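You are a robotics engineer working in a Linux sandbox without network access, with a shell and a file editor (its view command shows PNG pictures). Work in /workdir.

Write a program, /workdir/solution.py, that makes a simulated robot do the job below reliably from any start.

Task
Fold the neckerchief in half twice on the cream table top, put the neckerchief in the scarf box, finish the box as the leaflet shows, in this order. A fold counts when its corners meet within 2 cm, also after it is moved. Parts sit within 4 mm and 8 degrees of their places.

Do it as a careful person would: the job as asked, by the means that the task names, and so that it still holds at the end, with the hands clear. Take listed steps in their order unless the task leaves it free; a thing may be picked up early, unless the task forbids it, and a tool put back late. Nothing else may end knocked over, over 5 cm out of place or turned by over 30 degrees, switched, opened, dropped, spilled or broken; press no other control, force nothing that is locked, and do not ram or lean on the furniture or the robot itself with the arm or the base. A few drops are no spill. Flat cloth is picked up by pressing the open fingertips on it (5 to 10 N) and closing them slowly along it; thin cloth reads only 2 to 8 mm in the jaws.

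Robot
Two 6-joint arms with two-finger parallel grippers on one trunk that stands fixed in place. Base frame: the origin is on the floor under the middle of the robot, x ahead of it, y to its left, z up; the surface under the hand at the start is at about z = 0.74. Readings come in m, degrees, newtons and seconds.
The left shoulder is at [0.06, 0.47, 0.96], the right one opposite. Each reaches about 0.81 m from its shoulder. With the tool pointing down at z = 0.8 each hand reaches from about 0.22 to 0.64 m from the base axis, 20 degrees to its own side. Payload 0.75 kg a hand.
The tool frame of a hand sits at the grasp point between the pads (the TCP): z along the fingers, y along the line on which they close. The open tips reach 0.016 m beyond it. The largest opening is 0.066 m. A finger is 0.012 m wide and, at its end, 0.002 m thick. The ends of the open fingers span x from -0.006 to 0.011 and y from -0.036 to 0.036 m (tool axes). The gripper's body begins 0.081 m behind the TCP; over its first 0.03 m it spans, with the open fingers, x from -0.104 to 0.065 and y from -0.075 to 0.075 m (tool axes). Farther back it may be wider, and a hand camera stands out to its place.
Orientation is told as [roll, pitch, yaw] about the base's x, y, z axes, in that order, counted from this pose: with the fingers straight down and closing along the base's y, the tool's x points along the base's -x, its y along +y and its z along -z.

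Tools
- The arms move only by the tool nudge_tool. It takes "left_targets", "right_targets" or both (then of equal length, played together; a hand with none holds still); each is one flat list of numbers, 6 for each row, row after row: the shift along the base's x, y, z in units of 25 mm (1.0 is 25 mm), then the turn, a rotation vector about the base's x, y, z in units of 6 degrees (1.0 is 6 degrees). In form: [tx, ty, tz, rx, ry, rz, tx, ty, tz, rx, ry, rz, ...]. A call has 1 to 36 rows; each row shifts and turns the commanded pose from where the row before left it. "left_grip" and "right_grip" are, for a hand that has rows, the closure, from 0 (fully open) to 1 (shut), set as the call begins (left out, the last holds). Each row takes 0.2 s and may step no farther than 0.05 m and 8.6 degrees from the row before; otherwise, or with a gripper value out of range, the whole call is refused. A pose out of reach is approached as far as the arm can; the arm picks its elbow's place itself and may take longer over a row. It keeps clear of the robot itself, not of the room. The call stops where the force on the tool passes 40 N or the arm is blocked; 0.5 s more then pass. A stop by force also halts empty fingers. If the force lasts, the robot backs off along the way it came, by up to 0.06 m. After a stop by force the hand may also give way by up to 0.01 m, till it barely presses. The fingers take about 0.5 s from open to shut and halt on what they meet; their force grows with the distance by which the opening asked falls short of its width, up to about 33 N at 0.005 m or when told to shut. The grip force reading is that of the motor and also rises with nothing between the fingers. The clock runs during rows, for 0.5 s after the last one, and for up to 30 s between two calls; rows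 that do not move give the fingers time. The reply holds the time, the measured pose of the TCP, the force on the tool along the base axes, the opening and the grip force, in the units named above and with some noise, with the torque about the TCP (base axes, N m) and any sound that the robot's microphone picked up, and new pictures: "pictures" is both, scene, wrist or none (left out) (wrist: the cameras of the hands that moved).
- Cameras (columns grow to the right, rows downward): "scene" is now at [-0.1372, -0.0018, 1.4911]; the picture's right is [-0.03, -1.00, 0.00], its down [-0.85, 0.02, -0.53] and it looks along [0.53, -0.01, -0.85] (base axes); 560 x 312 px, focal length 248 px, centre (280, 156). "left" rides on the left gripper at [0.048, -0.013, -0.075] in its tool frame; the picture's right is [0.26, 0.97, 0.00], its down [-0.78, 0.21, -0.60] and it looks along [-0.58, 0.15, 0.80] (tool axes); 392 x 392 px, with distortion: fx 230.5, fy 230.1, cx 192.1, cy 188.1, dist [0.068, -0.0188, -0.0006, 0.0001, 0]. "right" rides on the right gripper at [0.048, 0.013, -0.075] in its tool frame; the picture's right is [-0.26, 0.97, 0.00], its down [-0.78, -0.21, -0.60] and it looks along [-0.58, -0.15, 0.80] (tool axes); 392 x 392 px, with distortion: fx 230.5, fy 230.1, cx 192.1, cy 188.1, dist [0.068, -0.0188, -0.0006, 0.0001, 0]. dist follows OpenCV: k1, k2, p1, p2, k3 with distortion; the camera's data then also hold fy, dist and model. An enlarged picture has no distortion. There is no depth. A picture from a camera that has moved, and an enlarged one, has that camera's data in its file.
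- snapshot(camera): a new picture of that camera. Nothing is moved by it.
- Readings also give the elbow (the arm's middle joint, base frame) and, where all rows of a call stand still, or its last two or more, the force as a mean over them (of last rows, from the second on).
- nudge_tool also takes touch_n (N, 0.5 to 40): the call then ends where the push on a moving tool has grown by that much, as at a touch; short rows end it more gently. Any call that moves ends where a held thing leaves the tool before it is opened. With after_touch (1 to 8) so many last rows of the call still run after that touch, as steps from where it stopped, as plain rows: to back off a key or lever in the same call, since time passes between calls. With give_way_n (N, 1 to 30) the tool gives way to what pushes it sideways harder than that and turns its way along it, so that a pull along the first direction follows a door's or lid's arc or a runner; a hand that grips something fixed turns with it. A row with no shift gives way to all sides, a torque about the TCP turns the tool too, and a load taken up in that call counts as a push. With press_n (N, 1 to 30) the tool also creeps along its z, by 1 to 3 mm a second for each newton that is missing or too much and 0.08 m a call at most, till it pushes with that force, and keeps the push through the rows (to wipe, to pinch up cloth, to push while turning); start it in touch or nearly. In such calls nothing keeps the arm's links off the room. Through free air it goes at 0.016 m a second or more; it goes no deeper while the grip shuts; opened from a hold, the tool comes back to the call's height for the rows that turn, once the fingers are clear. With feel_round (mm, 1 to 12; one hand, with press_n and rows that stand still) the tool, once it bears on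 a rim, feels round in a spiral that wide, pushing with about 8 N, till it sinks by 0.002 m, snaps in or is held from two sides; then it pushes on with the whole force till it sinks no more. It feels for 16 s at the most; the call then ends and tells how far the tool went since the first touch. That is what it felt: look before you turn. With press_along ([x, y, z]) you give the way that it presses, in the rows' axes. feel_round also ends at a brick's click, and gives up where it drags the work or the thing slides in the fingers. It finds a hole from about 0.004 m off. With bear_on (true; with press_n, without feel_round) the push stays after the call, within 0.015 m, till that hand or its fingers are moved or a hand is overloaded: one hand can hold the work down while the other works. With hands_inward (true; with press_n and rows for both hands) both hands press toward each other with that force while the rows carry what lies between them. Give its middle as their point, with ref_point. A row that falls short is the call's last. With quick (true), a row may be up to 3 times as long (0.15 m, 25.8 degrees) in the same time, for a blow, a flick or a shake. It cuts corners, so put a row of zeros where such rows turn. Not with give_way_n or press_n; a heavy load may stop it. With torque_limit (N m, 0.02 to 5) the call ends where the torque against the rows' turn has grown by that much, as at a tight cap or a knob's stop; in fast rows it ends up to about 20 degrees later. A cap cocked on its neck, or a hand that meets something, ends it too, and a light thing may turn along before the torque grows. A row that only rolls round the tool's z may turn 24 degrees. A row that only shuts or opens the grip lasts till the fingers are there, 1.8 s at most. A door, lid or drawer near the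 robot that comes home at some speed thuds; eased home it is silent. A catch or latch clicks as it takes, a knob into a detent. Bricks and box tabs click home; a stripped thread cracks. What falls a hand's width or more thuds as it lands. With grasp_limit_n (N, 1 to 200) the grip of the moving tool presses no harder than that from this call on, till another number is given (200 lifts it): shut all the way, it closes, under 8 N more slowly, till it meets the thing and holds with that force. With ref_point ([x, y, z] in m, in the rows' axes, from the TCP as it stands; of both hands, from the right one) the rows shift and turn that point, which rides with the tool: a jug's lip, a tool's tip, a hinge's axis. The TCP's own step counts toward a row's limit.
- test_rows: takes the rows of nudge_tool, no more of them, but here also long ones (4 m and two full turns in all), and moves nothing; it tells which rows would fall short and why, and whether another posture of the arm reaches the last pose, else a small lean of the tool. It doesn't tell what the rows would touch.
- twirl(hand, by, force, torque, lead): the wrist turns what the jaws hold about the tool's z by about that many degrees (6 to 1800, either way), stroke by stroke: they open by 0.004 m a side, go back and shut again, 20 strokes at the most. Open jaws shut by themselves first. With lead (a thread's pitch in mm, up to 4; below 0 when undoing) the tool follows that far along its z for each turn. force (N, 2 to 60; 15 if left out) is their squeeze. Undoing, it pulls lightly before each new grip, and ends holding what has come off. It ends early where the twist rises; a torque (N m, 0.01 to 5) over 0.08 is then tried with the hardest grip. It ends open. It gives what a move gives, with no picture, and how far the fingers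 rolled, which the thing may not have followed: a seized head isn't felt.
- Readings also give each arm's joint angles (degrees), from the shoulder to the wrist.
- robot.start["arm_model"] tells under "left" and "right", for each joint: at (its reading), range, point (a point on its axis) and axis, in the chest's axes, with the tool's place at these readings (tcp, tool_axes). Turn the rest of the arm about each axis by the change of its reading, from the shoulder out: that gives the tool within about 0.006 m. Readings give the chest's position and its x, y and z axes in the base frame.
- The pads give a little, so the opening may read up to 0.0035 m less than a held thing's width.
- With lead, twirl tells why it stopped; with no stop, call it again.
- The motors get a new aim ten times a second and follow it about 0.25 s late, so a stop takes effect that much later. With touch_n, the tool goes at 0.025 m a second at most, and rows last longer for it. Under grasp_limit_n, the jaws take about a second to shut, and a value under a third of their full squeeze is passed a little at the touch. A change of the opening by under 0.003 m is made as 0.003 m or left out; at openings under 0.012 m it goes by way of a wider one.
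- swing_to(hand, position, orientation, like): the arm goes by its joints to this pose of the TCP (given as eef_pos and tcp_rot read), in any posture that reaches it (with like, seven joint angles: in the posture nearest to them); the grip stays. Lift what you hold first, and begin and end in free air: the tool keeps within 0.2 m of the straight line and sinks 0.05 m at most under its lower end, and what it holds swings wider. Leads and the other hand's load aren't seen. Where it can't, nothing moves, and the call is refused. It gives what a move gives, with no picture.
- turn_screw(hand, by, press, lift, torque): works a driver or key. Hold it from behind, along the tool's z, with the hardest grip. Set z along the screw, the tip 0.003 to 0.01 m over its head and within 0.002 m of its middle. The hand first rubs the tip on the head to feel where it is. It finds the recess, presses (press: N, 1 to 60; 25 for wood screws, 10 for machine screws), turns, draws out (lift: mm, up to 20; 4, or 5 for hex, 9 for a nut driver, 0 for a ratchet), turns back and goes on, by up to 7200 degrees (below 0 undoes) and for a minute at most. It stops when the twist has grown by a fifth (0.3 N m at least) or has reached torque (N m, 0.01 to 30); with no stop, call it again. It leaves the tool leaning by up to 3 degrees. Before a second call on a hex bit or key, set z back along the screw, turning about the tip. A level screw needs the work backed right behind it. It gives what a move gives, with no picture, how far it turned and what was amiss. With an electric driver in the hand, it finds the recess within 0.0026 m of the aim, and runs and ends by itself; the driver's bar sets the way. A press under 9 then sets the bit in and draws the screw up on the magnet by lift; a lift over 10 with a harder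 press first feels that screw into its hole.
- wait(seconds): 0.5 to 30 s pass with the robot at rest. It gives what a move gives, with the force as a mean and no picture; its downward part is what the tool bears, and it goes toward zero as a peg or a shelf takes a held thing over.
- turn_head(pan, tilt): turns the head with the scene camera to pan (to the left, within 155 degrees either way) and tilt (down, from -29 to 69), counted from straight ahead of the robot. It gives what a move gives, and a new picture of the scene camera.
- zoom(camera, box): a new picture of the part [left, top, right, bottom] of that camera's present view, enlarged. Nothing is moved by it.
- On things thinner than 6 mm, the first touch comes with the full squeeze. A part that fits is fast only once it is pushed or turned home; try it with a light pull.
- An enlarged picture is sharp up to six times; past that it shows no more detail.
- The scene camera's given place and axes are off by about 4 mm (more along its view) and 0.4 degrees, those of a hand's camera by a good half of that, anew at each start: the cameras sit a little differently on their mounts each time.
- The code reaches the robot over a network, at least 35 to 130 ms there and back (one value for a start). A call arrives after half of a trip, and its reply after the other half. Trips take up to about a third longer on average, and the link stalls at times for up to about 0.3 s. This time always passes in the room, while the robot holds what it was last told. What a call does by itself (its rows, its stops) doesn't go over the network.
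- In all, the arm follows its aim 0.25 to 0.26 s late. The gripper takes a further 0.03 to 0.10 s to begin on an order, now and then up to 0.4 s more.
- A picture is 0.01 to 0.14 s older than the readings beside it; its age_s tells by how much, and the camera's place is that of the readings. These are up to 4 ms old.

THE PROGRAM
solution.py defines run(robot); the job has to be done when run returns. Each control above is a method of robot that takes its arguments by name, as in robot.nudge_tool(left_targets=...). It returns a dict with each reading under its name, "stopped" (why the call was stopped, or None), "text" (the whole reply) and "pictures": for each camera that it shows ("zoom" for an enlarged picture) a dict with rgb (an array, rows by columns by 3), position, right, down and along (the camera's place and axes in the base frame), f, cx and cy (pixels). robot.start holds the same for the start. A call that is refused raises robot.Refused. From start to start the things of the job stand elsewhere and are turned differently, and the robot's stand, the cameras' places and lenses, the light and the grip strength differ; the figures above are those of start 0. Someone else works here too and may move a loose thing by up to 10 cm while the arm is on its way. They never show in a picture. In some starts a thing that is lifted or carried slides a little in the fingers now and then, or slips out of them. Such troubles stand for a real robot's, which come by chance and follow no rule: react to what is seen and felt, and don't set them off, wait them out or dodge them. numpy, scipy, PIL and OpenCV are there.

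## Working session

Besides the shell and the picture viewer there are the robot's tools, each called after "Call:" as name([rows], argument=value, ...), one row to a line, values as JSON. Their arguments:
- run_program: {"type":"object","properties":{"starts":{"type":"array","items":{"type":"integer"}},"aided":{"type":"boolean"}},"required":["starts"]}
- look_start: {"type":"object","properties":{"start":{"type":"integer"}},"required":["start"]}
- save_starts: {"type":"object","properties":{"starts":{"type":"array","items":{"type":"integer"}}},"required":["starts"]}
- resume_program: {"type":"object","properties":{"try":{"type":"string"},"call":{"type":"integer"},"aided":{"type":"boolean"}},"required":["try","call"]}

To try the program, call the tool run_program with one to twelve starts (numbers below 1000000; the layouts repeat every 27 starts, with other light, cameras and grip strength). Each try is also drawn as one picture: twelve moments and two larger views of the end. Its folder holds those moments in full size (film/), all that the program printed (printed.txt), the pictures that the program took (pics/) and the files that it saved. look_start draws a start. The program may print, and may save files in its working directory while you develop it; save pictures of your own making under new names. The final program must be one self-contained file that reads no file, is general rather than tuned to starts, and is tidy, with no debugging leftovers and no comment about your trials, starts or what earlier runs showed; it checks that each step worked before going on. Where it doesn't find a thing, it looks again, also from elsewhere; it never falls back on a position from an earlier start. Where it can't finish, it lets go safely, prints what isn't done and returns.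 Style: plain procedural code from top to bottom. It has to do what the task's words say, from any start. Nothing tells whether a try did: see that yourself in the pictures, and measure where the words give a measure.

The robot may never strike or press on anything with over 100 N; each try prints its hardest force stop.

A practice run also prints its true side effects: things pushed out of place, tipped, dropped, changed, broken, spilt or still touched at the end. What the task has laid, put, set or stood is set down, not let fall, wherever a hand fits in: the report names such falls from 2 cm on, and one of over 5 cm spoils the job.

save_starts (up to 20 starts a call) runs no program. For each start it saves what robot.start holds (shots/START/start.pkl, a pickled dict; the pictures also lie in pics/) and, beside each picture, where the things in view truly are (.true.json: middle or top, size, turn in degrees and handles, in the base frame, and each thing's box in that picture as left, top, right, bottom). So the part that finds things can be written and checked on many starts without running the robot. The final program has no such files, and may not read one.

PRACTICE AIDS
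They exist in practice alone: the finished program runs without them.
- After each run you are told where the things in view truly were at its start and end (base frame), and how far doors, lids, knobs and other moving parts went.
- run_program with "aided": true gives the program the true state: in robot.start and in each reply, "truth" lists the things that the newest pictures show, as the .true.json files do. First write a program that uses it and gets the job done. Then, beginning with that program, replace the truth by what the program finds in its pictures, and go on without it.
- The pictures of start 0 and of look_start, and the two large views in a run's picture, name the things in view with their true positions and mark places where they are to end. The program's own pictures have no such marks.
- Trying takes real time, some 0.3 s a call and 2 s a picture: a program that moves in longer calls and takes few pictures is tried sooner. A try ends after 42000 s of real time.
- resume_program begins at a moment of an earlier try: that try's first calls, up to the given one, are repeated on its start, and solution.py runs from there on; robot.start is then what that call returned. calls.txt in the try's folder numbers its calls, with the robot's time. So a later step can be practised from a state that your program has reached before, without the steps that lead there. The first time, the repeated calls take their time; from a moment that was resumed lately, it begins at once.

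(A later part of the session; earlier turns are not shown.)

```bash
cd /workdir; cat dev/p7b_fold.py
```

```text
# ---------------------------------------------------------------- folding

MIDDLE_HOLD = np.array([CLOTH / 2, 0.014])
MIDDLE_PATCHES = [patch((CLOTH / 2 - half, CLOTH / 2 + half), (0.006, depth)) for half, depth in ((0.06, 0.15), (0.09, 0.18), (0.045, 0.21))]


def ahead():
    """How much farther off than usual the table begins."""
    return max(W["near"] - 0.222, 0.0)


def edge_middle(plan, edge):
    """The sheet at the middle of an edge, set along it by the dots and by the stripe's length from the corners."""
    sheet, stripe = edge[3, 0], 0.0172
    middle = on_sheet(sheet, (CLOTH / 2, stripe))
    fits = [fit_print(plan, sheet, uv) for uv in MIDDLE_PATCHES]
    shifts = [0.0] + [(on_sheet(fit, (CLOTH / 2, stripe)) - middle) @ sheet[1] for fit, miss in fits if miss < 0.15]
    for first, way in ((0, 1), (6, -1)):
        if all((i, 0) in edge for i in range(first, 3, way)):
            points = [on_sheet(edge[i, 0], (NODES[i] - way * (NODES[0] - stripe) * (i == first), stripe)) for i in range(first, 3 + way, way)]
            shifts.append(way * (CLOTH / 2 - stripe - sum(map(dist, points, points[1:]))))
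    note("middle", np.array(shifts) * 1000)
    return np.vstack([sheet[0] + np.median(shifts) * sheet[1], sheet[1:]])


def pinch_pair(plan, spots, exact=True):
    """Both hands pinch their spots (xy, yaw, lean), after a close look."""
    hover(spots)
    seen = {hand: close_look(hand, plan, spot[0]) for hand, spot in spots.items()}
    return all(xy is not None for xy in seen.values()) and pinch({hand: (seen[hand], *spots[hand][1:]) for hand in spots}, 0.0, exact)


def middle_spots(plan, edges):
    """Pinches (xy, yaw, lean) for both hands at the middles of two opposite edges; None if there are none."""
    choices = []
    for pair in zip(edges, edges[2:] + edges[:2]):
        if all((3, 0) in edge for edge in pair) and pair[0][3, 0][2] @ heading(-90) > 0.6:
            sheets = {hand: edge_middle(plan, edge) for hand, edge in zip(HANDS, pair)}
            spots, total = {}, 0
            for hand, sheet in sheets.items():
                xy = on_sheet(sheet, MIDDLE_HOLD)
                cost, yaw, lean = pinch_choice(hand, xy, sheet[1], bearing(sheet[2]))
                spots[hand], total = (xy, yaw, lean), total + cost
            choices.append((total, spots))
    cost, spots = min(choices, key=lambda choice: choice[0], default=(np.inf, None))
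    return spots if cost < 4 else None


def bar_poses(grips, x, y, height, line, rolls, toes=(0, 0)):
    """The hands' poses at the ends of a fold that runs from the right hand to the left one in the direction `line`.

    grips: each hand's distance from the fold's middle and its yaw from `line`.
    rolls: the hands' turns about the fold; toes: their leans toward its middle.
    """
    poses = {}
    for hand, roll, toe in zip(HANDS, np.broadcast_to(rolls, 2), toes):
        half, yaw = grips[hand]
        point = above(np.array([x, y]) + SIDE[hand] * half * heading(line), height)
        R = turn(np.append(-np.radians(roll) * heading(line), 0)) @ tool_pose(point, line + yaw, -SIDE[hand] * toe, line)[:3, :3]
        poses[hand] = frame(point - TIP * R[:, 2], R)
    return poses


def fold_pose(xy, height, line, roll, toe):
    """The right hand's pose on a fold that it holds alone."""
    return bar_poses(dict.fromkeys(HANDS, (0.0, 180)), *xy, height, line, roll, (0, toe))["right"]


def carry_bar(grips, path, step=0.03, **options):
    """Takes the fold through (x, y, height, line, rolls, toes); tells whether it has got there and is still held."""
    poses = [bar_poses(grips, *point) for point in path]
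    glide({hand: [both[hand] for both in poses] for hand in HANDS}, step, **options)
    note("bar", [((pose(hand) - poses[-1][hand])[:3, 3] * 1000).round() for hand in HANDS], [opening(hand) for hand in HANDS])
    return holds_cloth(*HANDS) and all(gap(pose(hand), poses[-1][hand])[0] < 0.04 for hand in HANDS)


def lay_bar(grips, path, tag):
    """Lets the cloth hang still at the path's first point, then lays it down briskly, so that its hems do not tuck under."""
    if not carry_bar(grips, path[:1], rest=8):
        return False
    oc("hang" + tag)
    mark("hang" + tag)
    return carry_bar(grips, path[1:], 0.145, swivel=22.0, quick=True, rest=1)


def leave_fold(*hands):
    still(hands, 3, dict.fromkeys(hands, 0.02))
    glide({hand: [shifted(pose(hand), -0.03 * pose(hand)[:3, 2]), shifted(pose(hand), -0.05 * pose(hand)[:3, 2] + 0.04 * UP)]
           for hand in hands}, step=0.012)


FIRST_LAY = [(0.59, 0.185, 95), (0.51, 0.165, 100), (0.435, 0.13, 95), (0.393, 0.09, 78), (0.373, 0.055, 60), (0.361, 0.03, 46),
             (0.355, 0.016, 36)]


def first_fold(plan, spots):
    """Lifts the cloth by the middles of two edges, so that it hangs double, and lays it down toward the robot."""
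    if not pinch_pair(plan, spots):
        return False
    left, right = (spots[hand][0] for hand in HANDS)
    middle, line = (left + right) / 2, wrap(bearing(left - right) - 90) + 90
    grips = {hand: (0.182, 180 * round((yaw - line) / 180)) for hand, (_, yaw, _) in spots.items()}
    low, high = free_lane(0.23)
    out, y = ahead(), max(np.clip(high, -0.075, -0.045), low - 0.025)
    lay = [(x + out, y, height, 90, roll, (-5, -5)) for x, height, roll in FIRST_LAY]
    if not carry_bar(grips, [(*middle, 0.12, line, 0), (*middle, 0.24, line, 10), (0.48 + out, y, 0.25, 90, 24), (0.55 + out, y, 0.24, 90, 70), lay[0]]):
        return False
    if not lay_bar(grips, lay, "A"):
        return False
    carry_bar(grips, [(0.32 + out, y, 0.014, 90, 18), (0.262 + out, y, 0.014, 90, 0)], 0.015)
    meet("laidA")
    leave_fold(*HANDS)
    return True


def cloth_ends(plan, start, way):
    """How far the cloth goes on from a point in this way."""
    steps = np.arange(0, 0.25, 0.001)
    inside = plan_sample(plan, cloth_outline(plan)[1], start + steps[:, None] * unit(way))
    return float(steps[np.argmax(np.r_[inside[:-1], 0] < 0.5)])


def lower_edge(hand, xy, way):
    """How far from xy the cloth ends in this way, between the hand's fingers."""
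    plan, steps = cloth_plan(hand_view(hand), xy - 0.06, xy + 0.06, cell=0.001), np.arange(-0.02, 0.03, 0.0005)
    points = xy + steps[:, None, None] * way + np.linspace(-0.018, 0.018, 37)[:, None] * [-way[1], way[0]]
    return float(steps[plan_sample(plan, plan["red"], points).mean(1) > 0.5].max(initial=steps[0]))


FIRM = 0.00195                              # jaws that read less have only the very hem, and not evenly


def pinch_step(plan, rim, out):
    """The right hand pinches both layers at their open edge. On two free layers it would take only the upper one.

    So the leaning tips stand on the strip by which the lower layer juts out, and its ridge lifts the upper one into the pads.
    """
    yaw, aim = bearing(out), 0.008
    lean = next((lean for lean in (30, 34, 38) if reaches("right", tool_pose(above(rim + out * 0.02, 0.0), yaw, lean))), 42)
    hover({"right": (rim, yaw, lean)})
    xy = close_look("right", plan, rim)
    if xy is None:
        return False
    for _ in range(3):
        press_on({"right": (xy + aim * out + 0.0033 * heading(yaw - 90), yaw, lean)}, 0.005)    # pressing, the arm creeps outward
        tip, seen = apply(pose("right"), [0.0095, 0, TIP])[:2], close_look("right", plan, rim, 0.05)
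        xy = xy if seen is None else xy + out * ((seen - xy) @ out)
        beyond, room = (tip - xy) @ out, lower_edge("right", tip, out)
        dump("step", (hand_view("right"), xy, out))
        note("step", (beyond + room) * 1000, np.array([beyond, room]) * 1000)
        if room > -0.0007 and -0.003 < beyond < 0.006:
            gather(["right"])
            if opening("right") < FIRM:
                still(["right"], 8, {"right": PINCH_SPAN}, **PRESS)
                return False
            return True
        aim += np.clip(min(0.001 - beyond, room - 0.0015), -0.005, 0.005)
    return False


SECOND_LAY = [(0.605, 0.212, 76), (0.49, 0.172, 70), (0.39, 0.077, 52), (0.34, 0.032, 38), (0.32, 0.018, 30)]
TRAIL = 0.14                                # the square swings round behind a hand like a trailer of this length


def middle_dot(xy):
    """The white dot on the cloth's middle line that the left hand's picture shows about xy; None if there is none."""
    plan = cloth_plan(hand_view("left"), xy - 0.03, xy + 0.03, 0.008, 0.0005)
    _, _, sizes, middles = cv2.connectedComponentsWithStats((plan["ink"] > 0.45).astype(np.uint8))
    dots = [plan["low"] + middle[::-1] * plan["cell"] for middle, area in zip(middles[1:], sizes[1:, 4]) if 150 < area < 1000]
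    return min((dot for dot in dots if dist(dot, xy) < 0.02), key=lambda dot: dist(dot, xy), default=None)


def second_fold(plan, rim, spine, out):
    """Lifts the doubled cloth by the middles of its open edge and of its fold, and lays it down again."""
    if not pinch_step(plan, rim, out):
        return False
    yaw, aside = bearing(out), 41 + 250 * rim[1]
    glide({"right": [fold_pose(tips("right")[:2], 0.016, yaw + 180, aside, 8)]}, step=0.01, rest=1)
    xy = spine + out * ((tips("right")[:2] - spine) @ out - (CLOTH / 2 - 0.012))
    lean = next((lean for lean in (0, 4) if reaches("left", tool_pose(above(xy, 0.0), yaw, lean))), 8)
    hover({"left": (xy, yaw, lean)}, 0.1)
    dump("close_left", (hand_view("left"), plan["view"], xy))
    note("spine", lower_edge("left", xy, -out) * 1000)
    xy -= out * np.clip(lower_edge("left", xy, -out) - 0.009, -0.012, 0.008)     # fingers that reach over the fold take both layers
    dot = middle_dot(xy + 0.019 * out)
    note("DOT", None if dot is None else np.array([(dot - xy) @ out, (dot - xy) @ heading(yaw + 90)]) * 1000)
    xy = xy if dot is None else dot - 0.0185 * out + 0.002 * heading(yaw + 90)
    press_on({"left": (xy - 0.003 * heading(outward("left", xy)), yaw, lean)}, 0.002)
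    dump("spine", (hand_view("left"), xy, out))
    gather(["left"])
    length = dist(tips("left")[:2], tips("right")[:2])
    note("length", length)
    mark("heldB")
    grips = dict.fromkeys(HANDS, (length / 2 - 0.0025, 180))
    if not (holds_cloth(*HANDS) and turn_bar(grips, aside) and lay_bar(grips, second_lay(), "B")):
        return False
    meet("laidB")
    mark("laidB")
    leave_square()
    return True


def second_lay():
    y = min(max(free_lane(0.305)[0], 0.0), free_lane(0.135)[1])
    return [(x + ahead(), y, height, 93, roll, (12, 12)) for x, height, roll in SECOND_LAY]


def turn_bar(grips, aside):
    """Lifts a fold that runs away from the robot and turns it crosswise. The right wrist can follow only if it is bent over."""
    middle = (tips("left") + tips("right"))[:2] / 2
    lift(HANDS, 0.04)
    if not carry_bar(grips, [(*(middle + [0.005, 0.01]), 0.13, 180, (-5, aside + 10), (4, 8)),
                             (*(middle + [0.02, 0.025]), 0.22, 170, (0, aside + 15), (5, 10)), (0.42, 0.0, 0.24, 140, (40, 60), (14, 10))]):
        return False
    cross_wrist("right", -16)
    x, y, _, *grip = second_lay()[0]
    return carry_bar(grips, [(0.48, y / 2, 0.245, 100, 68, (14, 8)), (x, y, 0.235, *grip)])


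def leave_square():
    """Lets go of the square. The left hand first draws it round by its closed corner, till the last fold faces the box."""
    leave_fold("right")
    park("right")
    meet("right off")
    xy, trailing, path = tips("left")[:2], -42.0, []
    twist = yaw_of("left") - trailing
    glide({"left": [tool_pose(above(xy, 0.02), trailing + twist)]}, swivel=3.5)
    while trailing < 53:
        xy = xy - 0.012 * heading(trailing + 78)
        trailing += np.degrees(0.012 / TRAIL)
        path.append((*xy, 0.02, trailing + twist))
    haul({"left": path})
    leave_fold("left")


SCOOP_SPAN = 0.036


def scoop_pose(xy, way, lean):
    """The pose in which the lower fingertip stands on the table at xy and points this way."""
    T = tool_pose(above(xy, 0.0), way - 90, lean, way)
    return shifted(T, (SCOOP_SPAN / 2 + 0.002) * T[:3, 1] * np.sign(T[2, 1]) + 0.002 * UP)


def scoop(target, inward):
    """The right hand slides one finger under the cloth as far as `target`, about in the direction `inward`, and shuts."""
    blocks = blocks_but("cloth")
    for lean, way in ((lean, inward + by) for lean in (45, 40, 35, 30) for by in (0, -10, 10, -20, 20, -30, 30)):
        over = tool_pose(above(target - 0.02 * heading(way), 0.1), way - 90, 20, way)
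        start, end = scoop_pose(target - 0.044 * heading(way), way, lean), scoop_pose(target, way, lean)
        if (way - outward("right", target) > 22 and clearance(gripper_points(start, SCOOP_SPAN), blocks) > 0.011
                and reaches("right", over) and reaches("right", over, shifted(start, UP * 0.06), start, end, margin=-0.1)):
            break
    else:
        raise Trouble("the folded neckerchief cannot be reached")
    swing({"right": over}, grips={"right": SCOOP_SPAN}, quick=True)
    come_down({"right": start}, SCOOP_SPAN)
    still(["right"], 6, press_n=3, press_along=[0, 0, -1])
    note("scoop", target, inward, way, lean, (pose("right") - start)[:3, 3] * 1000)
    peek("scoop", ["right"])
    step = np.r_[(end - pose("right"))[:2, 3] / 16, 0, 0, 0, 0]
    nudge({"right": [step] * 16 + [np.zeros(6)] * 2}, press_n=3, press_along=[0, 0, -1])
    note("slid", (pose("right") - end)[:3, 3] * 1000)
    peek("slid", ["right"])
    still(["right"], 10, {"right": 0}, press_n=3, press_along=[0, 0, -1], grasp_limit_n=8)
    note("scooped", opening("right"))
    if opening("right") > JAMMED:
        still(["right"], 2, {"right": SCOOP_SPAN})
        glide({"right": [shifted(start, UP * 0.006)]}, step=0.008)
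        return False
    lift(["right"], 0.02)
    note("raised", opening("right"))
    return holds_cloth("right")


BOX_WAY = [(0.04, 0.1), (0.04, -0.045), (-0.088, -0.072)]       # this and the next are in the box's frame
COMPARTMENT, COMPARTMENT_HALF, BOX_FLOOR = np.array([-0.029, 0.0]), 0.123, 0.004


def overhang(plan, corner, way, across):
    """How far lower layers jut out in this way at a corner of the upper one."""
    outline = plan["low"] + cloth_outline(plan)[0] * plan["cell"] - corner
    outline = outline[(abs(outline @ unit(across)) < 0.03) & (outline @ unit(way) > -0.03)]
    return float(np.percentile(outline @ unit(way), 90)) if len(outline) else np.inf


def corner_height(corner, along, inward):
    """How far the square's open corner stands up from the edge that runs `along` from it.

    The right hand's camera looks across the cloth from low down, so that it has that edge against the table.
    """
    way, xy = bearing(-inward) + 7, corner + 0.09 * unit(along) + 0.17 * unit(inward)
    swing({"right": tool_pose(above(xy, 0.12), way, 30)}, grips={"right": JAWS}, quick=True)
    glide({"right": [tool_pose(above(xy, 0.072), way, 55)]}, swivel=4.0, rest=2, pictures="wrist")
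    view, steps, heights = hand_view("right"), np.arange(-0.01, 0.12, 0.002), np.arange(0, 0.06, 0.0005)
    points = np.array([above(corner + step * unit(along), -0.01) for step in steps])[:, None] + heights[:, None] * UP
    tops = (heights * (sample((cloth_red(view) & (colour(view)[2] > -0.9)).astype(np.float32), project(view, points)) > 0.5)).max(1)
    dump("low", (view, corner, along, inward))
    note("LOW", np.array([tops[steps < 0.025].max() - np.percentile(tops[steps > 0.04], 25)]) * 1000)
    park("right")
    return tops[steps < 0.025].max() - np.percentile(tops[steps > 0.04], 25)


def corners_meet(juts, curl=0.0):
    """Whether the corners are close enough, when lower layers jut out so far opposite the first and the last fold, and the
    upper corner stands so high."""
    most = np.interp(W["reply"]["time_s"] / PATIENCE, (0.5, 0.9), (0.0165, 0.021))     # at first, with a margin
    return max(np.linalg.norm(np.r_[np.maximum(np.add(juts, (0.008, 0.002)), 0), 0.6 * curl]), curl + 0.0045) < most


def share_covered(plan):
    return cloth_outline(plan)[1].sum() * (plan["cell"] / CLOTH) ** 2


def square_in_box():
    """Of a cloth that lies well folded at the box: the shift that would centre it, and its turn from the walls. Otherwise None."""
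    view = look_at(carton_corners("box", W["box"]), 0.02)
    plan = cloth_plan(view, W["box"][:2] - [0.2, 0.2], W["box"][:2] + [0.16, 0.22], BOX_FLOOR + 0.003)
    dump("boxed", view)
    sheets = flat_part(plan, [sheet for sheet, _ in find_corners(plan, 0.5)])
    if (0, 0) not in sheets or len(sheets) < 3 or share_covered(plan) > 0.32:
        return None
    corner, u, v = sheets[0, 0]
    juts = overhang(plan, corner, -u, v), overhang(plan, corner, -v, u)
    sheet = sheets.get((1, 1), sheets[0, 0])
    shift = apply(flat_frame(W["box"]), [*COMPARTMENT, 0])[:2] - on_sheet(sheet, (CLOTH / 4, CLOTH / 4))
    turned = wrap(bearing(sheet[1] + sheet[2]) - 45 - W["box"][2], 90)
    note("IN BOX", np.array(juts) * 1000, len(sheets), share_covered(plan), shift * 1000, turned)
    creased = (print_misses(plan, sheets[0, 0], patch((0.004, 0.03), (0.004, 0.03)), 0.002) ** 2).sum() > 0.2
    return (shift, turned) if corners_meet(juts) and not creased else None


def draw_into_box(trailing):
    """The right hand draws the square, whose middle lies in the direction `trailing` from it, over the box's wall.

    It never pushes the cloth, and the last stretch, across the compartment, turns the square in line with the walls.
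    """
    box, xy = flat_frame(W["box"]), tips("right")[:2]
    twist, path = yaw_of("right") - trailing, []
    goals = apply(box, np.c_[BOX_WAY, np.zeros(len(BOX_WAY))])[:, :2]
    for goal in goals:
        while dist(xy, goal) > 0.008 and len(path) < 120:
            turned = np.clip(wrap(bearing(xy - goal) - trailing), -75, 75)
            xy = xy - 0.01 * heading(trailing + turned)
            trailing += np.degrees(0.01 / TRAIL * np.sin(np.radians(turned)))
            to_wall = apply(np.linalg.inv(box), [*xy, 0])[1] - SHAPES["box"][0][1]
            height = min(np.interp(to_wall, (0.03, 0.13), (0.075, 0.03)), np.interp(dist(xy, goals[-1]), (0, 0.15), (0.028, 0.075)))
            yaw = np.clip(trailing + twist, *outward("right", xy) + np.array([-155, 155]))
            path.append((*xy, height, yaw))
    path = leaning_poses("right", path[1::2] + path[-1:])
    note("draw", len(path), trailing)
    for part in (path[:1], path[1:]):
        glide({"right": part}, step=0.021, rest=1)
        if not holds_cloth("right") or gap(pose("right"), part[-1])[0] > 0.03:
            return False
    square = square_in_box()
    shift = 0.01 * unit(goals[-1] - goals[-2]) if square is None else square[0]
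    xy = np.clip(apply(np.linalg.inv(box), [*(tips("right")[:2] + shift), 0])[:2], (-0.115, -0.098), (0.0, 0.0))
    glide({"right": [tool_pose(above(apply(box, [*xy, 0]), 0.022), yaw)]}, step=0.01, rest=1)
    still(["right"], 3, {"right": 0.02})
    lift(["right"], 0.08)
    return True
```

```bash
cd /workdir; cat dev/p7_cloth.py
```

```text
# ---------------------------------------------------------------- holding the cloth

CLOTH_SQUEEZE = 7
PINCH_SPAN = 0.045
PRESS = {"press_n": 7, "press_along": [0, 0, -1]}
ONE_LAYER = 0.00245                         # a pinched single layer reads less than this
JAMMED = 0.007                              # and cloth that is wedged crosswise in the jaws more than this
CORNER_HOLD = np.array([0.031, 0.015])      # along the edge on which the jaws close, and in from it


def holds_cloth(*hands):
    return all(opening(hand) > 0.0012 for hand in hands)


def pinch_choice(hand, xy, way, wish=None):
    """(cost, yaw, lean) of the easiest pinch at xy that closes along `way`; the cost is infinite if there is none."""
    best = (np.inf, 0.0, 0.0)
    out, blocks = outward(hand, xy), np.vstack([[PLATE], carton_blocks("box"), carton_blocks("lid")])
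    for yaw in (out + wrap(bearing(way) + side - out) for side in (90, -90)):
        ahead = 1 if abs(yaw - out) < 90 else -1
        for lean in np.array([0, 6, 12, -8, 18, 24, -16, 30, 36]) * ahead:
            T = tool_pose(above(xy, 0.0), yaw, lean)
            if clearance(gripper_points(T, PINCH_SPAN), blocks) > 0.008 and reaches(hand, T, shifted(T, UP * 0.08)):
                best = min(best, (abs(lean) / 15 + abs(yaw - (out if wish is None else wish)) / 90, yaw, lean))
                break
    return best


def hover(spots, aside=0.0):
    """Brings the open hands over their spots (xy, yaw, lean), each from its own side, and has their cameras look."""
    goals = {hand: tool_pose(above(xy, 0.075), yaw, lean) for hand, (xy, yaw, lean) in spots.items()}
    if aside:
        swing({hand: shifted(T, [0, aside * SIDE[hand], 0.03]) for hand, T in goals.items()}, quick=True)
    swing(goals, grips={hand: JAWS for hand in spots}, quick=not aside, rest=2, pictures="wrist")


def close_look(hand, plan, xy, radius=0.09, within=0.017):
    """Where the hand's picture shows the bit of cloth that the plan has at xy; None if it is no longer there."""
    view = hand_view(hand)
    close = cloth_plan(view, xy - 0.12, xy + 0.12)
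    points = xy + patch((-radius, radius), (-radius, radius))
    near_cloth = cv2.dilate(plan["red"].astype(np.float32), np.ones((9, 9))) * cv2.erode(plan["seen"].astype(np.float32), np.ones((7, 7)), borderValue=0)
    points = points[(np.linalg.norm(points - xy, axis=1) < radius) & (plan_sample(plan, near_cloth, points) > 0.5)]
    shift = np.zeros(2)
    for blur in (0.005, 0.002):
        due = plan_at(plan, points, blur)[0]

        def misses(shift):
            ink, seen = plan_at(close, points + shift, blur)
            return (ink - seen * due) / max(np.linalg.norm(seen * due), 1e-3)
        shift = least_squares(lambda shift: np.r_[misses(shift), 10 * shift], shift, x_scale=1e-3, max_nfev=12).x
    note("close look", hand, shift * 1000, "%.2f" % (misses(shift) ** 2).sum())
    dump("close_" + hand, (view, plan["view"], xy))
    return xy + shift if (misses(shift) ** 2).sum() < 0.85 and np.linalg.norm(shift) < within else None


def come_down(goals, span, exact=True):
    """Lowers the hands to their goals in steps that never go back up, so that the joints' friction keeps its way."""
    for _ in range(3):
        glide({hand: [shifted(T, UP * 0.04)] for hand, T in goals.items()}, step=0.02, grips=dict.fromkeys(goals, span))
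        for room in (0.029, 0.021, 0.015, 0.01, 0.006, 0.003)[::1 if exact else 2]:
            glide({hand: [shifted(T, UP * min(room, pose(hand)[2, 3] - T[2, 3] - 0.0015))] for hand, T in goals.items()}, step=0.015)
        note("down", [(pose(hand) - T)[:3, 3] * 1000 for hand, T in goals.items()])
        if all(abs((pose(hand) - T)[:2, 3] @ T[:2, 1]) < (0.002 if exact else 0.0045) for hand, T in goals.items()):
            break


def press_on(spots, high=0.0, exact=True):
    """Presses the open fingertips evenly on the cloth at each spot (xy, yaw, lean)."""
    come_down({hand: tool_pose(above(xy, 0.002 + high), yaw, lean) for hand, (xy, yaw, lean) in spots.items()}, PINCH_SPAN, exact)
    still(spots, 8, **PRESS)
    level = {hand: np.r_[0, 0, 0, np.cross(UP, pose(hand)[:3, 1]) * pose(hand)[2, 1]] for hand in spots}
    nudge({hand: [row] + [np.zeros(6)] * 3 for hand, row in level.items()}, **PRESS)
    note("pressed", [(tips(hand) - above(spots[hand][0], 0)) * 1000 for hand in spots])


def gather(hands):
    """Shuts the pressing fingers slowly."""
    still(hands, 10, dict.fromkeys(hands, 0), grasp_limit_n=CLOTH_SQUEEZE, **PRESS)
    stuck = [hand for hand in hands if opening(hand) > 0.0055]
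    if stuck:
        note("stuck", [opening(hand) for hand in hands])
        still(stuck, 5, dict.fromkeys(stuck, 0), grasp_limit_n=CLOTH_SQUEEZE + 2, **PRESS)
    note("pinched", [(hand, opening(hand)) for hand in hands])


def pinch(spots, high=0.0, exact=True):
    """Pinches the cloth at each spot (xy, yaw, lean) and lifts a little; tells whether the hands have it."""
    press_on(spots, high, exact)
    gather(list(spots))
    lift(spots, 0.04)
    note("lifted", [opening(hand) for hand in spots])
    return holds_cloth(*spots) and all(opening(hand) < JAMMED for hand in spots)


def leaning_poses(hand, points, sag=0.025):
    """Tool poses for (x, y, height, yaw) of the fingertips, leaning outward as far as the reach asks for."""
    leans = [0]
    for *xy, height, yaw in points:
        out = outward(hand, xy)             # the motors' aim lies above and beyond the sagging hand
        poses = ((lean, tool_pose(above(xy, height), yaw, lean, out)) for lean in range(max(leans[-1] - 8, 0), 110, 4))
        leans.append(next((lean for lean, T in poses if reaches(hand, T, shifted(T, sag * np.r_[heading(out) / 2, 1]), margin=5)), None))
        if leans[-1] is None:
            raise Trouble(f"the {hand} arm cannot carry the cloth to {np.round([*xy, height], 2)}")
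    leans, steps = np.array(leans[1:]), np.arange(len(points))
    leans = (leans - 6 * abs(steps[:, None] - steps)).max(1)
    leans = np.convolve(np.pad(leans, 1, "edge"), [0.25, 0.5, 0.25], "valid")
    return [tool_pose(above(xy, height), yaw, lean, outward(hand, xy)) for (*xy, height, yaw), lean in zip(points, leans)]


def haul(paths, brisk=False, **options):
    """Takes the fingertips through (x, y, height, yaw), in one quick row each if brisk; tells whether they have got there
    with the cloth."""
    points = {hand: [np.r_[tips(hand) - UP * W["table"], yaw_of(hand)]] for hand in paths}
    for goals in zip(*paths.values()):
        count = 3 if brisk else 1 + int(max(max(dist(points[hand][-1][:3], goal[:3]) / 0.03, abs(points[hand][-1][3] - goal[3]) / 6)
                                            for hand, goal in zip(paths, goals)))
        for hand, goal in zip(paths, goals):
            points[hand] += list(np.linspace(points[hand][-1], goal, count + 1)[1:])
    for hand, way in points.items():        # the wrist does not roll all the way round
        for point in way[1:]:
            point[3] = np.clip(point[3], outward(hand, point) - 160, outward(hand, point) + 160)
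    begun = 1
    for sag in (0.025, 0.055):              # an arm that has fallen short goes on with more lean
        poses = {hand: leaning_poses(hand, way[begun:], sag) for hand, way in points.items()}
        if brisk:
            glide({hand: way[2::3] for hand, way in poses.items()}, 0.148, 24.0, quick=True, **options)
        else:
            glide(poses, 0.046, **options)
        left = sum(np.linalg.norm(np.array(way)[:, :3] + UP * W["table"] - tips(hand), axis=1) for hand, way in points.items())
        note("haul", [((tips(hand) - above(way[-1], way[-1][2])) * 1000).round() for hand, way in points.items()], [opening(hand) for hand in paths])
        if left[-1] < 0.04 * len(paths) or brisk or W["reply"]["stopped"] or not holds_cloth(*paths):
            break
        begun = max(int(left.argmin()), 1)
    return holds_cloth(*paths) and left[-1] < 0.05 * len(paths)


def haul_both(path, half, yaws, **options):
    """Takes both hands, `half` to either side of the cloth's middle line, through (x, height)."""
    return haul({hand: [(x, cloth_middle() + SIDE[hand] * half, height, yaws[hand]) for x, height in path] for hand in HANDS},
                **options)


def let_go(*hands):
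    """Opens the hands and draws them back from the cloth."""
    still(hands, 3, dict.fromkeys(hands, 0.035))
    try:
        glide({hand: [shifted(pose(hand), -0.07 * pose(hand)[:3, 2])] for hand in hands}, step=0.015)
    except Trouble:
        park(*hands)


def put_down():
    """Lays what the hands still hold of the cloth on the middle of the table, and parks them."""
    holding = [hand for hand in HANDS if holds_cloth(hand) and opening(hand) < 0.015 and tips(hand)[2] > W["table"] + 0.05]
    for hand in HANDS:
        if hand not in holding and tips(hand)[2] < W["table"] + 0.06:
            still([hand], 3, {hand: max(opening(hand), 0.035)})
    park(*(hand for hand in HANDS if hand not in holding))
    if holding:
        half = min(dist(tips("left"), tips("right")) / 2, 0.15) if len(holding) == 2 else 0.05
        try:
            uncross_wrists(holding)
            haul({hand: [(x, cloth_middle() + SIDE[hand] * half, height, np.clip(yaw_of(hand), -135, 135))
                         for x, height in ((0.36, np.clip(tips(hand)[2] - W["table"], 0.15, 0.3)), (0.46, 0.04))] for hand in holding})
        finally:
            let_go(*holding)
            park(*holding)


def free_the_hands():
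    """After a step that was cut short: sets down whatever the hands hold, and parks them."""
    for step in (unload, put_down, put_down):
        try:
            step()
        except (Trouble, W["robot"].Refused) as trouble:
            print(f"While freeing the hands: {trouble}")


# ---------------------------------------------------------------- spreading the cloth

def hold_on(hand, sheet, u, doubt):
    """A hold on the sheet's first edge, at the length u along it."""
    xy, corner = on_sheet(sheet, (u, CORNER_HOLD[1])), bool(u < CLOTH / 2)
    inward = bearing(unit(sheet[2]) + corner * unit(sheet[1]))
    cost, yaw, lean = pinch_choice(hand, xy, sheet[1], inward + SIDE[hand] * 40)
    return {"hand": hand, "spot": (xy, yaw, lean), "corner": corner, "cost": cost + doubt,
            "twist": SIDE[hand] * 40 + wrap(yaw - inward - SIDE[hand] * 40), "sense": np.sign(np.linalg.det(sheet[1:]))}


def corner_holds(hand, plan, sheets):
    """Holds at flat corners, closing along each sheet's first edge."""
    near = patch((0.006, 0.065), (0.006, 0.03))
    return [hold_on(hand, sheet, CORNER_HOLD[0], 4 * (print_misses(plan, sheet, near, 0.002) ** 2).sum()) for sheet in sheets]


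def best_holds(hands, plan, worth):
    """Holds at corners, or else on the outline, the best first. worth(xy) tells how well a place suits; below zero it does not."""
    corners = [way for sheet, _ in find_corners(plan, 0.42) if worth(sheet[0]) > 0 for way in (sheet, flipped(sheet))]
    holds = [hold for hand in hands for hold in corner_holds(hand, plan, corners)]
    if all(hold["cost"] > 4 for hold in holds):
        edges = [(sheet, 3 + 8 * miss - worth(on_sheet(sheet, (CLOTH / 2, 0)))) for sheet, miss in find_borders(plan, worth)]
        holds += [hold_on(hand, sheet, CLOTH / 2, doubt) for hand in hands for sheet, doubt in sorted(edges, key=lambda edge: edge[1])[:8]]
    return sorted((hold for hold in holds if hold["cost"] < np.inf), key=lambda hold: hold["cost"])


def take_hold(plan, hold, clean=False):
    """Pinches the cloth at a hold. A clean one has to be at its very spot and on one layer, or it is let go again."""
    hand, (xy, yaw, lean) = hold["hand"], hold["spot"]
    dump("tip", (plan["view"], [], hold["spot"]))
    note("HOLD", hand, "corner" * hold["corner"], xy, "%.0f %.0f cost %.1f twist %.0f" % (yaw, lean, hold["cost"], hold["twist"]))
    hover({hand: hold["spot"]})
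    seen = close_look(hand, plan, xy, 0.04, 0.012)
    hold["corner"] &= seen is not None
    if hold["corner"] or not clean:
        if pinch({hand: (xy if seen is None else seen, yaw, lean)}, 0.0, False) and (on_corner(hold) or not clean):
            return True
        lift([hand], -0.025)
        let_go(hand)
    park(hand)
    return False


def table_end():
    """An x at which cloth hangs down in front of the table. Drawn up over the edge from there, it cannot tuck under."""
    return 0.175 + ahead()


def trail_tip(hold, turned, lower):
    """Lets the cloth hang from one hold and draws it onto the table, so that its farthest corner trails. Gives the way to that."""
    hand, side = hold["hand"], SIDE[hold["hand"]]
    start, end = np.array([table_end(), -side * 0.07]), np.array([0.59 + ahead(), side * 0.19])
    yaw = hold["twist"] - side * (148 - turned)
    up = [(*tips(hand)[:2], max(tips(hand)[2] - W["table"], 0.3), yaw_of(hand)), (0.3, -side * 0.02, 0.55, yaw), (*start, 0.55, yaw)]
    over = [(*start, 0.4 - lower, yaw), (*(start + end) / 2, 0.37 - lower, yaw), (*end, 0.27 - lower, yaw)]
    return unit(start - end) if haul({hand: up}, rest=5) and haul({hand: over}, rest=1) else None


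def on_corner(hold):
    """Whether a hand has a corner and nothing else."""
    return hold["corner"] and opening(hold["hand"]) < ONE_LAYER


def trail_corner(holds, half):
    """Lets the cloth hang from two holds and draws it onto the table. Gives the plan and the holds on corners that trail
    there, the best first: those next to a corner that is held."""
    yaws = {hand: hold["twist"] - SIDE[hand] * 90 for hand, hold in holds.items()}
    near = table_end()
    if not haul_both([(0.42, 0.3), (0.3, 0.44), (near, 0.44)], half, yaws, rest=5):
        return None, []
    oc("hang0")
    if not haul_both([(near, 0.22), (near + 0.2, 0.19), (near + 0.42, 0.07)], half, yaws, rest=1):
        return None, []
    plan = see_cloth()
    dump("trail", plan["view"])
    meet("TRAILED")
    sheets, found = [way for sheet, _ in find_corners(plan, 0.42) for way in (sheet, flipped(sheet))], []
    keepers = [hand for hand in holds if on_corner(holds[hand])]
    for rank, keeper in enumerate(keepers or sorted(HANDS, key=opening)):
        for sheet in sheets:
            way = tips(keeper)[:2] - sheet[0]
            if 0.25 < np.linalg.norm(way) < 0.4 and unit(way) @ unit(sheet[1]) > 0.9 or not keepers and way[0] > 0.15:
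                along, across = corner_holds(OTHER[keeper], plan, [sheet, flipped(sheet)])
                shared = {"last": bool(keepers), "sense": along["sense"]}
                doubt = 1.5 * (rank + (bool(keepers) and along["sense"] != SIDE[OTHER[keeper]]))
                found += [{**hold, **shared, "across": k, "cost": hold["cost"] + 2 * k + doubt} for k, hold in enumerate((along, across))]
    return plan, sorted((hold for hold in found if hold["cost"] < np.inf), key=lambda hold: hold["cost"])


def hang_by_two_corners(plan, failures):
    """From any heap: gets a corner into each hand, two that are neighbours. Gives the holds, the older first, or None.

    Hung from a point of its edge, the cloth ends in a corner; hung from that point and that corner, in a neighbour of it.
    """
    middle = np.median(W["cloth"], axis=0)
    choices = best_holds(HANDS, plan, lambda xy: 10 * dist(xy, middle))
    choices = [hold for k, hold in enumerate(choices) if all(dist(hold["spot"][0], other["spot"][0]) > 0.015 for other in choices[:k])]
    if failures % 4 == 3 or not choices:
        fetch_cloth(failures // 2)
        return None
    kept, new, lower = choices[failures % 4 % len(choices)], None, 0.0
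    if not take_hold(plan, kept):
        return None
    for turned in (0, 50, -40, 90, 0, 50):
        if W["reply"]["time_s"] > OPT["until"] + 100: return None  # DEV
        if new is None:
            way = trail_tip(kept, turned, lower)
            if way is None:
                return None
            plan = see_cloth()
            dump("trail", plan["view"])
            meet("TRAILED")
            last = ((plan["low"] + cloth_outline(plan)[0] * plan["cell"]) @ way).max()
            if last - tips(kept["hand"])[:2] @ way < 0.2:
                lower = min(lower + 0.1, 0.2)
                continue
            choices = best_holds([OTHER[kept["hand"]]], plan, lambda xy: 20 * (xy @ way - last + 0.1))
            if not choices or not take_hold(plan, choices[0]):
                continue
            new = choices[0]
        mark("PC")
        holds = {hold["hand"]: hold for hold in (kept, new)}
        half = dist(tips("left"), tips("right")) / 2
        plan, choices = trail_corner(holds, half)
        if not choices and holds_cloth(*HANDS):
            plan, choices = trail_corner(holds, half - 0.03)
        if not holds_cloth(*HANDS):
            return None
        free = choices[0]["hand"] if choices else (kept if on_corner(new) else new)["hand"]
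        kept, new, lower = holds[OTHER[free]], None, 0.0
        let_go(free)
        if choices and take_hold(plan, choices[0], clean=True):
            new = choices[0]
            if new["last"]:
                return kept, new
        else:
            park(free)
    return None


def hang_taut(yaws, most):
    """Lifts the cloth by two corners and takes the hands apart till it holds them back, or up to `most`. Gives half their
    distance, or None if the cloth is lost."""
    def apart(step):
        nudge({hand: [[0, SIDE[hand] * step / 2, 0, 0, 0, 0], np.zeros(6)] for hand in HANDS})
        return tips("left")[1] - tips("right")[1]
    x, _, z = (tips("left") + tips("right")) / 2
    if not haul_both([(np.clip(x, 0.36, 0.48), height) for height in (np.clip(z - W["table"], 0.15, 0.39), 0.39)], 0.124, yaws):
        return None
    widths = [apart(0.012)]
    while widths[-1] < most - 0.008 and len(widths) < 16:
        widths.append(apart(0.012))
        if widths[-1] - widths[-2] < 0.006:
            widths.append(apart(-0.026))
            break
    note("taut", np.array(widths) * 1000)
    return widths[-1] / 2 if holds_cloth(*HANDS) else None


# The x and the height of the hands. A lay begins with a level run, so that the hem trails when it lands and does not tuck under.
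LAY_TOWARD = [(0.655, 0.412), (0.517, 0.392), (0.455, 0.29), (0.41, 0.155), (0.315, 0.068), (0.262, 0.018)]
LAY_AWAY = [(0.18, 0.412), (0.328, 0.392), (0.4, 0.29), (0.445, 0.155), (0.54, 0.1), (0.59, 0.09)]
TAKE_UP = [(0.3, 0.1), (0.42, 0.3), (0.5, 0.41)]


def fling(approach, lay, half, yaws):
    """Lets the cloth hang still where the lay begins, and then lays it briskly."""
    reach = shoulder("left")[0] + np.sqrt(0.7 ** 2 - (shoulder("left")[1] + abs(cloth_middle()) - half) ** 2)
    approach, lay = ([(min(x + ahead(), reach), height) for x, height in path] for path in (approach, lay))
    return haul_both(approach + lay[:1], half, yaws, rest=10) and haul_both(lay[1:], half, yaws, brisk=True, rest=2)


def far_corners(edges):
    """The sheets at the two corners of an open cloth that end up outside the folds."""
    return sorted((edge[min(edge, key=sum)] for edge in edges), key=lambda sheet: -sheet[0, 0])[:2]


def tucked_under(plan, sheet):
    """Whether the red hem is broken at a corner. One that is tucked under would stay so through all the folding."""
    red = plan_sample(plan, plan["red"], on_sheet(sheet, np.moveaxis(np.mgrid[-0.02:0.056:0.0005, -0.02:0.056:0.0005], 0, -1))) > 0.5
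    parts = cv2.connectedComponents(cv2.erode(red.astype(np.uint8), cv2.getStructuringElement(cv2.MORPH_ELLIPSE, (5, 5))))[1]
    return not np.intersect1d(parts[-1, :72], parts[:72, -1]).any()


def far_corner_tucked():
    """Of a cloth that is laid but still held: whether its far part lies flat but for a corner."""
    plan = see_cloth()
    edges = by_edges(flat_part(plan, [sheet for sheet, _ in find_corners(plan, 0.4)]))
    flat = any(sum(j < 2 and sheet[2, 0] < -0.7 for (_, j), sheet in edge.items()) > 12 for edge in edges)
    dump("laid", plan["view"]); meet("LAID"); note("FAR", len(edges[0]), "".join("-T"[int(tucked_under(plan, sheet))] for sheet in sorted(far_corners(edges), key=lambda s: -s[0, 1])) if flat else "x")  # DEV
    return flat and any(tucked_under(plan, sheet) for sheet in far_corners(edges))


def lay_flat(half, yaws, away=False):
    """Lays out toward the robot the cloth that hangs taut from two corners.

    A far corner that tucks under is bent, and would do so again. The cloth is then laid the other way, to be taken by it next.
    """
    if not away and not fling([], LAY_TOWARD, half, yaws):
        return False
    W["laid away"] = away or far_corner_tucked()
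    if W["laid away"]:
        note("AWAY", away)
        if not fling(([] if away else TAKE_UP) + [(0.3, 0.45)], LAY_AWAY, half, yaws):
            return False
        haul_both([(tips("left")[0] - 0.03, 0.06)], half, yaws)
    else:
        note("RELEASE b")
        haul_both([(LAY_TOWARD[-1][0] + ahead(), 0.04)], half, yaws, rest=1)       # lets the corners spread out
    let_go(*HANDS)
    return True
```

```bash
cd /workdir; cat dev/p5_lid.py; cat tmp/f14.py; cat dev/ed.py; cat dev/build.py; cat dev/m_all.py
```

```text
# ---------------------------------------------------------------- the lid

RIBBON, KNOT = 0.025, 0.027                 # widths; the knot's is along the lid's long side
LID_HOME = BOX_HIGH + 0.002 - LID_HIGH      # height of the lid's rim when it sits on the box


def lid_marks(eye):
    """Points on the edges of the lid's navy fields that show well from `eye`, and points just inside these."""
    length, width, _ = SHAPES["lid"][0]
    marks = [(x, RIBBON / 2, 0, 1) for x in np.arange(0.03, length - 0.01, 0.008)]
    marks += [(RIBBON / 2, y, 1, 0) for y in np.arange(0.08, width - 0.005, 0.006)]
    marks += [(x, width, 0, -1) for x in np.arange(0.025, length - 0.01, 0.012)]
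    marks += [(length, y, -1, 0) for y in np.arange(0.025, width - 0.01, 0.012)]
    marks = np.vstack([np.array(marks) * [a, b, a, b] for a in (1, -1) for b in (1, -1)])
    outer = (abs(marks[:, :2]) == [length, width]).any(1)
    marks = marks[~outer | (((eye[:2] - marks[:, :2]) * marks[:, 2:]).sum(1) > 0)]
    top = np.full(len(marks), LID_HIGH)
    return np.c_[marks[:, :2], top], np.c_[marks[:, :2] + 0.001 * marks[:, 2:], top]


def fit_lid(view, T, spread, reaches_px):
    """The lid's frame, from a guess T and the spread of its errors (turns, shifts); None if it isn't there."""
    red, blue, _ = colour(view)
    rgb = view["rgb"] / W[view["camera"]]["tint"]
    points, inner = lid_marks(apply(np.linalg.inv(T), view["T"][:3, 3]))
    x = np.zeros(6)
    for reach in reaches_px:
        pixels = project(view, apply(nudged(T, x), points))
        normal = project(view, apply(nudged(T, x), inner)) - pixels
        along = project(view, apply(nudged(T, x), points + np.cross(inner - points, UP))) - pixels
        along /= np.linalg.norm(along, axis=1, keepdims=True)
        normal -= along * (normal * along).sum(1, keepdims=True)
        normal /= np.linalg.norm(normal, axis=1, keepdims=True)
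        steps = np.arange(-reach - 3, reach + 3.01, 0.5)
        lines = pixels[:, None] + normal[:, None] * steps[:, None]
        blueness, warmth, inside = sample(blue - red, lines), sample(rgb[..., 0] - 0.5 * rgb[..., 2], lines), in_picture(view, lines)
        fits = (blueness[:, 12:] > 0.35) & (blueness[:, :-12] < 0.15) & (warmth[:, :-12] > 0.15) & inside[:, 12:] & inside[:, :-12]
        fall = (warmth[:, 5:-7] - warmth[:, 7:-5]) * fits
        found = np.flatnonzero(fall.max(1) > 0.02)
        if len(found) < 25:
            return None
        best = fall[found] * (fall[found] > 0.6 * fall[found].max(1, keepdims=True))
        best *= abs(np.arange(fall.shape[1]) - fall[found].argmax(1)[:, None]) < 5
        seen = pixels[found] + normal[found] * (best @ steps[6:-6] / best.sum(1))[:, None]

        def misses(x):
            return ((project(view, apply(nudged(T, x), points[found])) - seen) * normal[found]).sum(1)
        x = least_squares(lambda x: np.r_[misses(x), x / spread], x, loss="soft_l1", f_scale=reach / 6, x_scale=spread).x
    note("fit_lid", view["camera"], len(found), "%.2f" % np.median(abs(misses(x))), np.degrees(x[:3]), x[3:] * 1000)
    return nudged(T, x) if np.median(abs(misses(x))) < 0.7 else None


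def over_box(xy):
    return clearance([above(xy, 0.0)], carton_blocks("box")) < 0.11


def locate_lid():
    """The lid's frame wherever it lies, on the table or on the box; None if it isn't seen."""
    place = find_carton("lid", look())
    if place is None:
        return None
    view = look_at(carton_corners("lid", place), 0.05)
    if not over_box(place):
        return fit_lid(view, flat_frame(place), [1e-4, 1e-4, 0.1, 0.01, 0.01, 1e-4], (15, 8, 4, 3))
    middle = on_level(view, project(view, above(place, LID_HIGH)), LID_HIGH + LID_HOME)
    return fit_lid(view, flat_frame([*middle[:2], place[2]], LID_HOME), [0.1, 0.1, 0.1, 0.02, 0.02, 0.015], (20, 10, 5, 3))


def lid_in_hand(hand, held, spread=(0.05, 0.005, 0.03, 0.004, 0.004, 0.001)):
    """The lid's frame in the tool's, as the hand's camera shows it; None if it isn't where it should be."""
    view = hand_view(hand)
    dump("lid", (view, pose(hand) @ held))
    T = fit_lid(view, pose(hand) @ held, spread, (20, 10, 5, 3))
    return None if T is None else np.linalg.inv(pose(hand)) @ T


def knot_grips(hand, lid):
    """The tool's poses on the knot that the arm can take, best first."""
    poses = []
    for yaw in (90, -90):
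        for lean in (0, 10, -10, 20, -20, 30, -30):
            T = lid @ tool_pose([0, 0, LID_HIGH + 0.005 + 0.00015 * abs(lean)], yaw, lean)
            if reaches(hand, T) and reaches(hand, shifted(T, UP * 0.07)):
                poses.append((abs(lean) / 10 + abs(solve_arm(hand, T)[5]), T))
                break
    return [T for _, T in sorted(poses, key=lambda choice: choice[0])]


def take_lid(hand, lid, T):
    """Grips the lid by its knot. Gives the lid's frame in the tool's, or None."""
    grip = np.linalg.inv(lid) @ T
    over_all(hand, shifted(T, UP * 0.06), grips={hand: 0.05}, rest=2, pictures="wrist")
    seen = lid_in_hand(hand, np.linalg.inv(pose(hand)) @ lid, (0.003, 0.003, 0.02, 0.004, 0.004, 0.002))
    if seen is None or gap(pose(hand) @ seen, lid)[0] > 0.01:
        return None
    T = pose(hand) @ seen @ grip
    glide({hand: [shifted(T, UP * 0.025)]}, step=0.015, rest=1)
    settle({hand: shifted(T, UP * 0.025)})
    glide({hand: [T]}, step=0.008, rest=1)
    settle({hand: T}, 0.0015)
    still([hand], 5, {hand: 0}, grasp_limit_n=30)
    note("knot", opening(hand), W["reply"][hand + "_gripper_force"])
    if not holds(hand, KNOT):
        release(hand, 0.05 - min(opening(hand), 0.035))
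        return None
    return np.linalg.inv(grip)


def carry_lid(hand, held, frames, step=0.02):
    """Takes the lid through these frames. Gives its frame in the tool's, seen anew, or None if it is gone."""
    glide({hand: [T @ np.linalg.inv(held) for T in frames]}, step=step, rest=2, pictures="wrist")
    if not holds(hand, KNOT):
        return None
    seen = lid_in_hand(hand, held)
    return held if seen is None else seen


def lid_to_middle(hand, held):
    """Lays the lid, lengthwise like the box, on the middle of the table, where both hands reach it."""
    lid = pose(hand) @ held
    start = np.r_[lid[:2, 3], bearing(lid[:, 0])]
    goal = np.array([0.355, max(0.0, W["box"][1] + 0.29), 0.0])
    yaw = outward(hand, start) + wrap(bearing(np.cross(pose(hand)[:3, 1], UP)) - outward(hand, start))
    goal[2] = start[2] + (wrap(-start[2], 180) if hand == "right" else -90 - yaw if yaw < 45 else 90 - yaw)
    if hand == "right":
        frames = [flat_frame(place, max(lid[2, 3] - W["table"], BOX_HIGH) + 0.018) for place in (start, goal)]
    else:                                   # it turns where it is clear of the robot
        first, last = np.r_[0.41, start[1:]], np.array([0.41, (start[1] + goal[1]) / 2, goal[2]])
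        frames = [flat_frame(place, 0.025) for place in (start, first, (first + last) / 2, last, goal)]
    held = carry_lid(hand, held, frames)
    if held is not None:
        set_down(hand, flat_frame(goal) @ np.linalg.inv(held))


def put_lid_on(held):
    hand = "right"
    lid = pose(hand) @ held
    start = np.r_[lid[:2, 3], bearing(lid[:, 0])]
    goal = np.r_[W["box"][:2], start[2] + wrap(W["box"][2] - start[2], 180)]
    held = carry_lid(hand, held, [flat_frame(start, BOX_HIGH + 0.022), flat_frame(goal, BOX_HIGH + 0.018)])
    if held is None:
        return
    if push_home(hand, held, goal, BOX_HIGH, LID_HOME):
        release(hand)
    else:
        lid_to_middle(hand, held)


def close_box():
    for attempt in range(10):
        survey()
        lid = locate_lid()
        if lid is None:
            continue
        place = lid[:2, 3]
        note("lid", lid[:3, 3], np.degrees(lid[2, :2]))
        if over_box(place) and abs(lid[2, 3] - W["table"] - LID_HOME) < 0.007 and lid[2, 2] > np.cos(np.radians(1.6)):
            return
        hand = "right" if dist(place, shoulder("right")[:2]) < 0.62 and knot_grips("right", lid) else "left"
        if not knot_grips(hand, lid):
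            raise Trouble("the lid cannot be reached")
        box = locate_carton("box")[0] if hand == "right" and not over_box(place) else None
        held = take_lid(hand, lid, knot_grips(hand, lid)[0])
        if held is not None and box is not None:
            W["box"] = box
            put_lid_on(held)
        elif held is not None:
            lid_to_middle(hand, held)
    raise Trouble("the lid is not on the box")
import sys; sys.path.insert(0,'/workdir/dev')
from off import *
S=pickle.load(open('/workdir/tmp/once.pkl','rb')); good=[]
for s in S:
    v,Tr=load(s['f']); lo=np.array((.15,cloth_middle()-.32)); hi=np.array((.59,cloth_middle()+.27))
    plan=cloth_plan(v,lo,hi); edges=by_edges(flat_part(plan,[x for x,_ in find_corners(plan,.4)]))
    edge = next((edge for edge in edges if all(node in edge for node in ((0, 0), (3, 0), (6, 0), (3, 1))) and edge[3, 0][2][0] < -0.9), None)
    if edge is None: print(s['id'],'none'); continue
    ends = sorted([(on_sheet(edge[i, 0], (u, 0)), way * edge[i, 0][1], edge[i, 0][2]) for i, u, way in ((0, 0, 1), (6, CLOTH, -1))],key=lambda e:-e[0][1])
    for k,(corner,u,w) in enumerate(ends):
        fine=cloth_plan(v,corner-.07,corner+.07,cell=.0005)
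        uv=np.moveaxis(np.mgrid[0:0.05:0.002,-0.03:0.008:0.0005],0,-1)
        red=plan_sample(fine,fine['red'],corner+uv@[u,w])>.5
        h=30-.5*red.argmax(1)
        o=(s['low'][k]-s['up'][k])*1000*[1,2*k-1,1]; notch=h[8:20].max()-h[4:7].min()
        if o[1]>10 or notch>2.6: print(s['id'],'LR'[k],s['nr'][k],o.round().astype(int),'notch',notch,'h',h[2:20:2].round().astype(int),[[round(1000*dist(c[s['nr'][k]],p)) for p in c] for c in s['later'][:2]])
        else: good.append(notch)
print(sorted(np.round(good,1).tolist()))
def sub(path,pairs):
    path='/workdir/dev/'+path; s=open(path).read()
    for a,b in pairs:
        if isinstance(a,tuple):
            i=s.index(a[0]); j=s.index(a[1],i) if a[1] else len(s); s=s[:i]+b+s[j:]
        else:
            assert a in s,a; s=s.replace(a,b)
    open(path,'w').write(s)
"""build.py main_file [mark.pkl] : concatenates dev/p*.py + main into solution.py"""
import sys,glob,zlib,base64,pickle
parts=sorted(glob.glob('/workdir/dev/p[1-7]*.py'))+['/workdir/dev/p8_dev.py']
src=''.join(open(p).read() for p in parts)
st={}
for f in sys.argv[2:]:
    b=open(f,'rb').read(); s,n=pickle.loads(b); print(f.split('/')[-2],'resume at call',n)
    s={k:v for k,v in s.items() if k!='overview'}; s['reply']={k:v for k,v in s['reply'].items() if k!='pictures'}
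    st[tuple(s['reply']['left_joint angles'])+(s['reply']['time_s'],)]=base64.b64encode(zlib.compress(pickle.dumps((s,n)))).decode()
src+="STATE = %r\n"%st+open("/workdir/dev/x_util.py").read()+open(sys.argv[1]).read()
compile(src,'solution.py','exec')
open('/workdir/solution.py','w').write(src)
OPT.update(until=800,box=0)
def run(robot):
    V=[]
    def stage(f,*a):
        try: f(*a); note('DONE',f.__name__,*a,'cpu %.0f'%CPU[1]); return True
        except Exception as e:
            note('EXC',f.__name__,repr(e)[:200],where(),'cpu %.0f'%CPU[1])
            try: free_the_hands()
            except Exception as e: note('EXC2',repr(e)[:200],where())
    if begin(robot) and not stage(calibrate): return
    if not stage(fold_into_box): stage(drop_cloth)
    mark('gifts')
    stage(pack_gifts)
    park(*HANDS); V.append(look_at(carton_corners('box',W['box']),.02)); meet('END'); mark('lid')
    stage(close_box); park(*HANDS)
    dump('x',V)
    if 'MOCK' not in globals(): W['robot'].turn_head(pan=0,tilt=-25)
```

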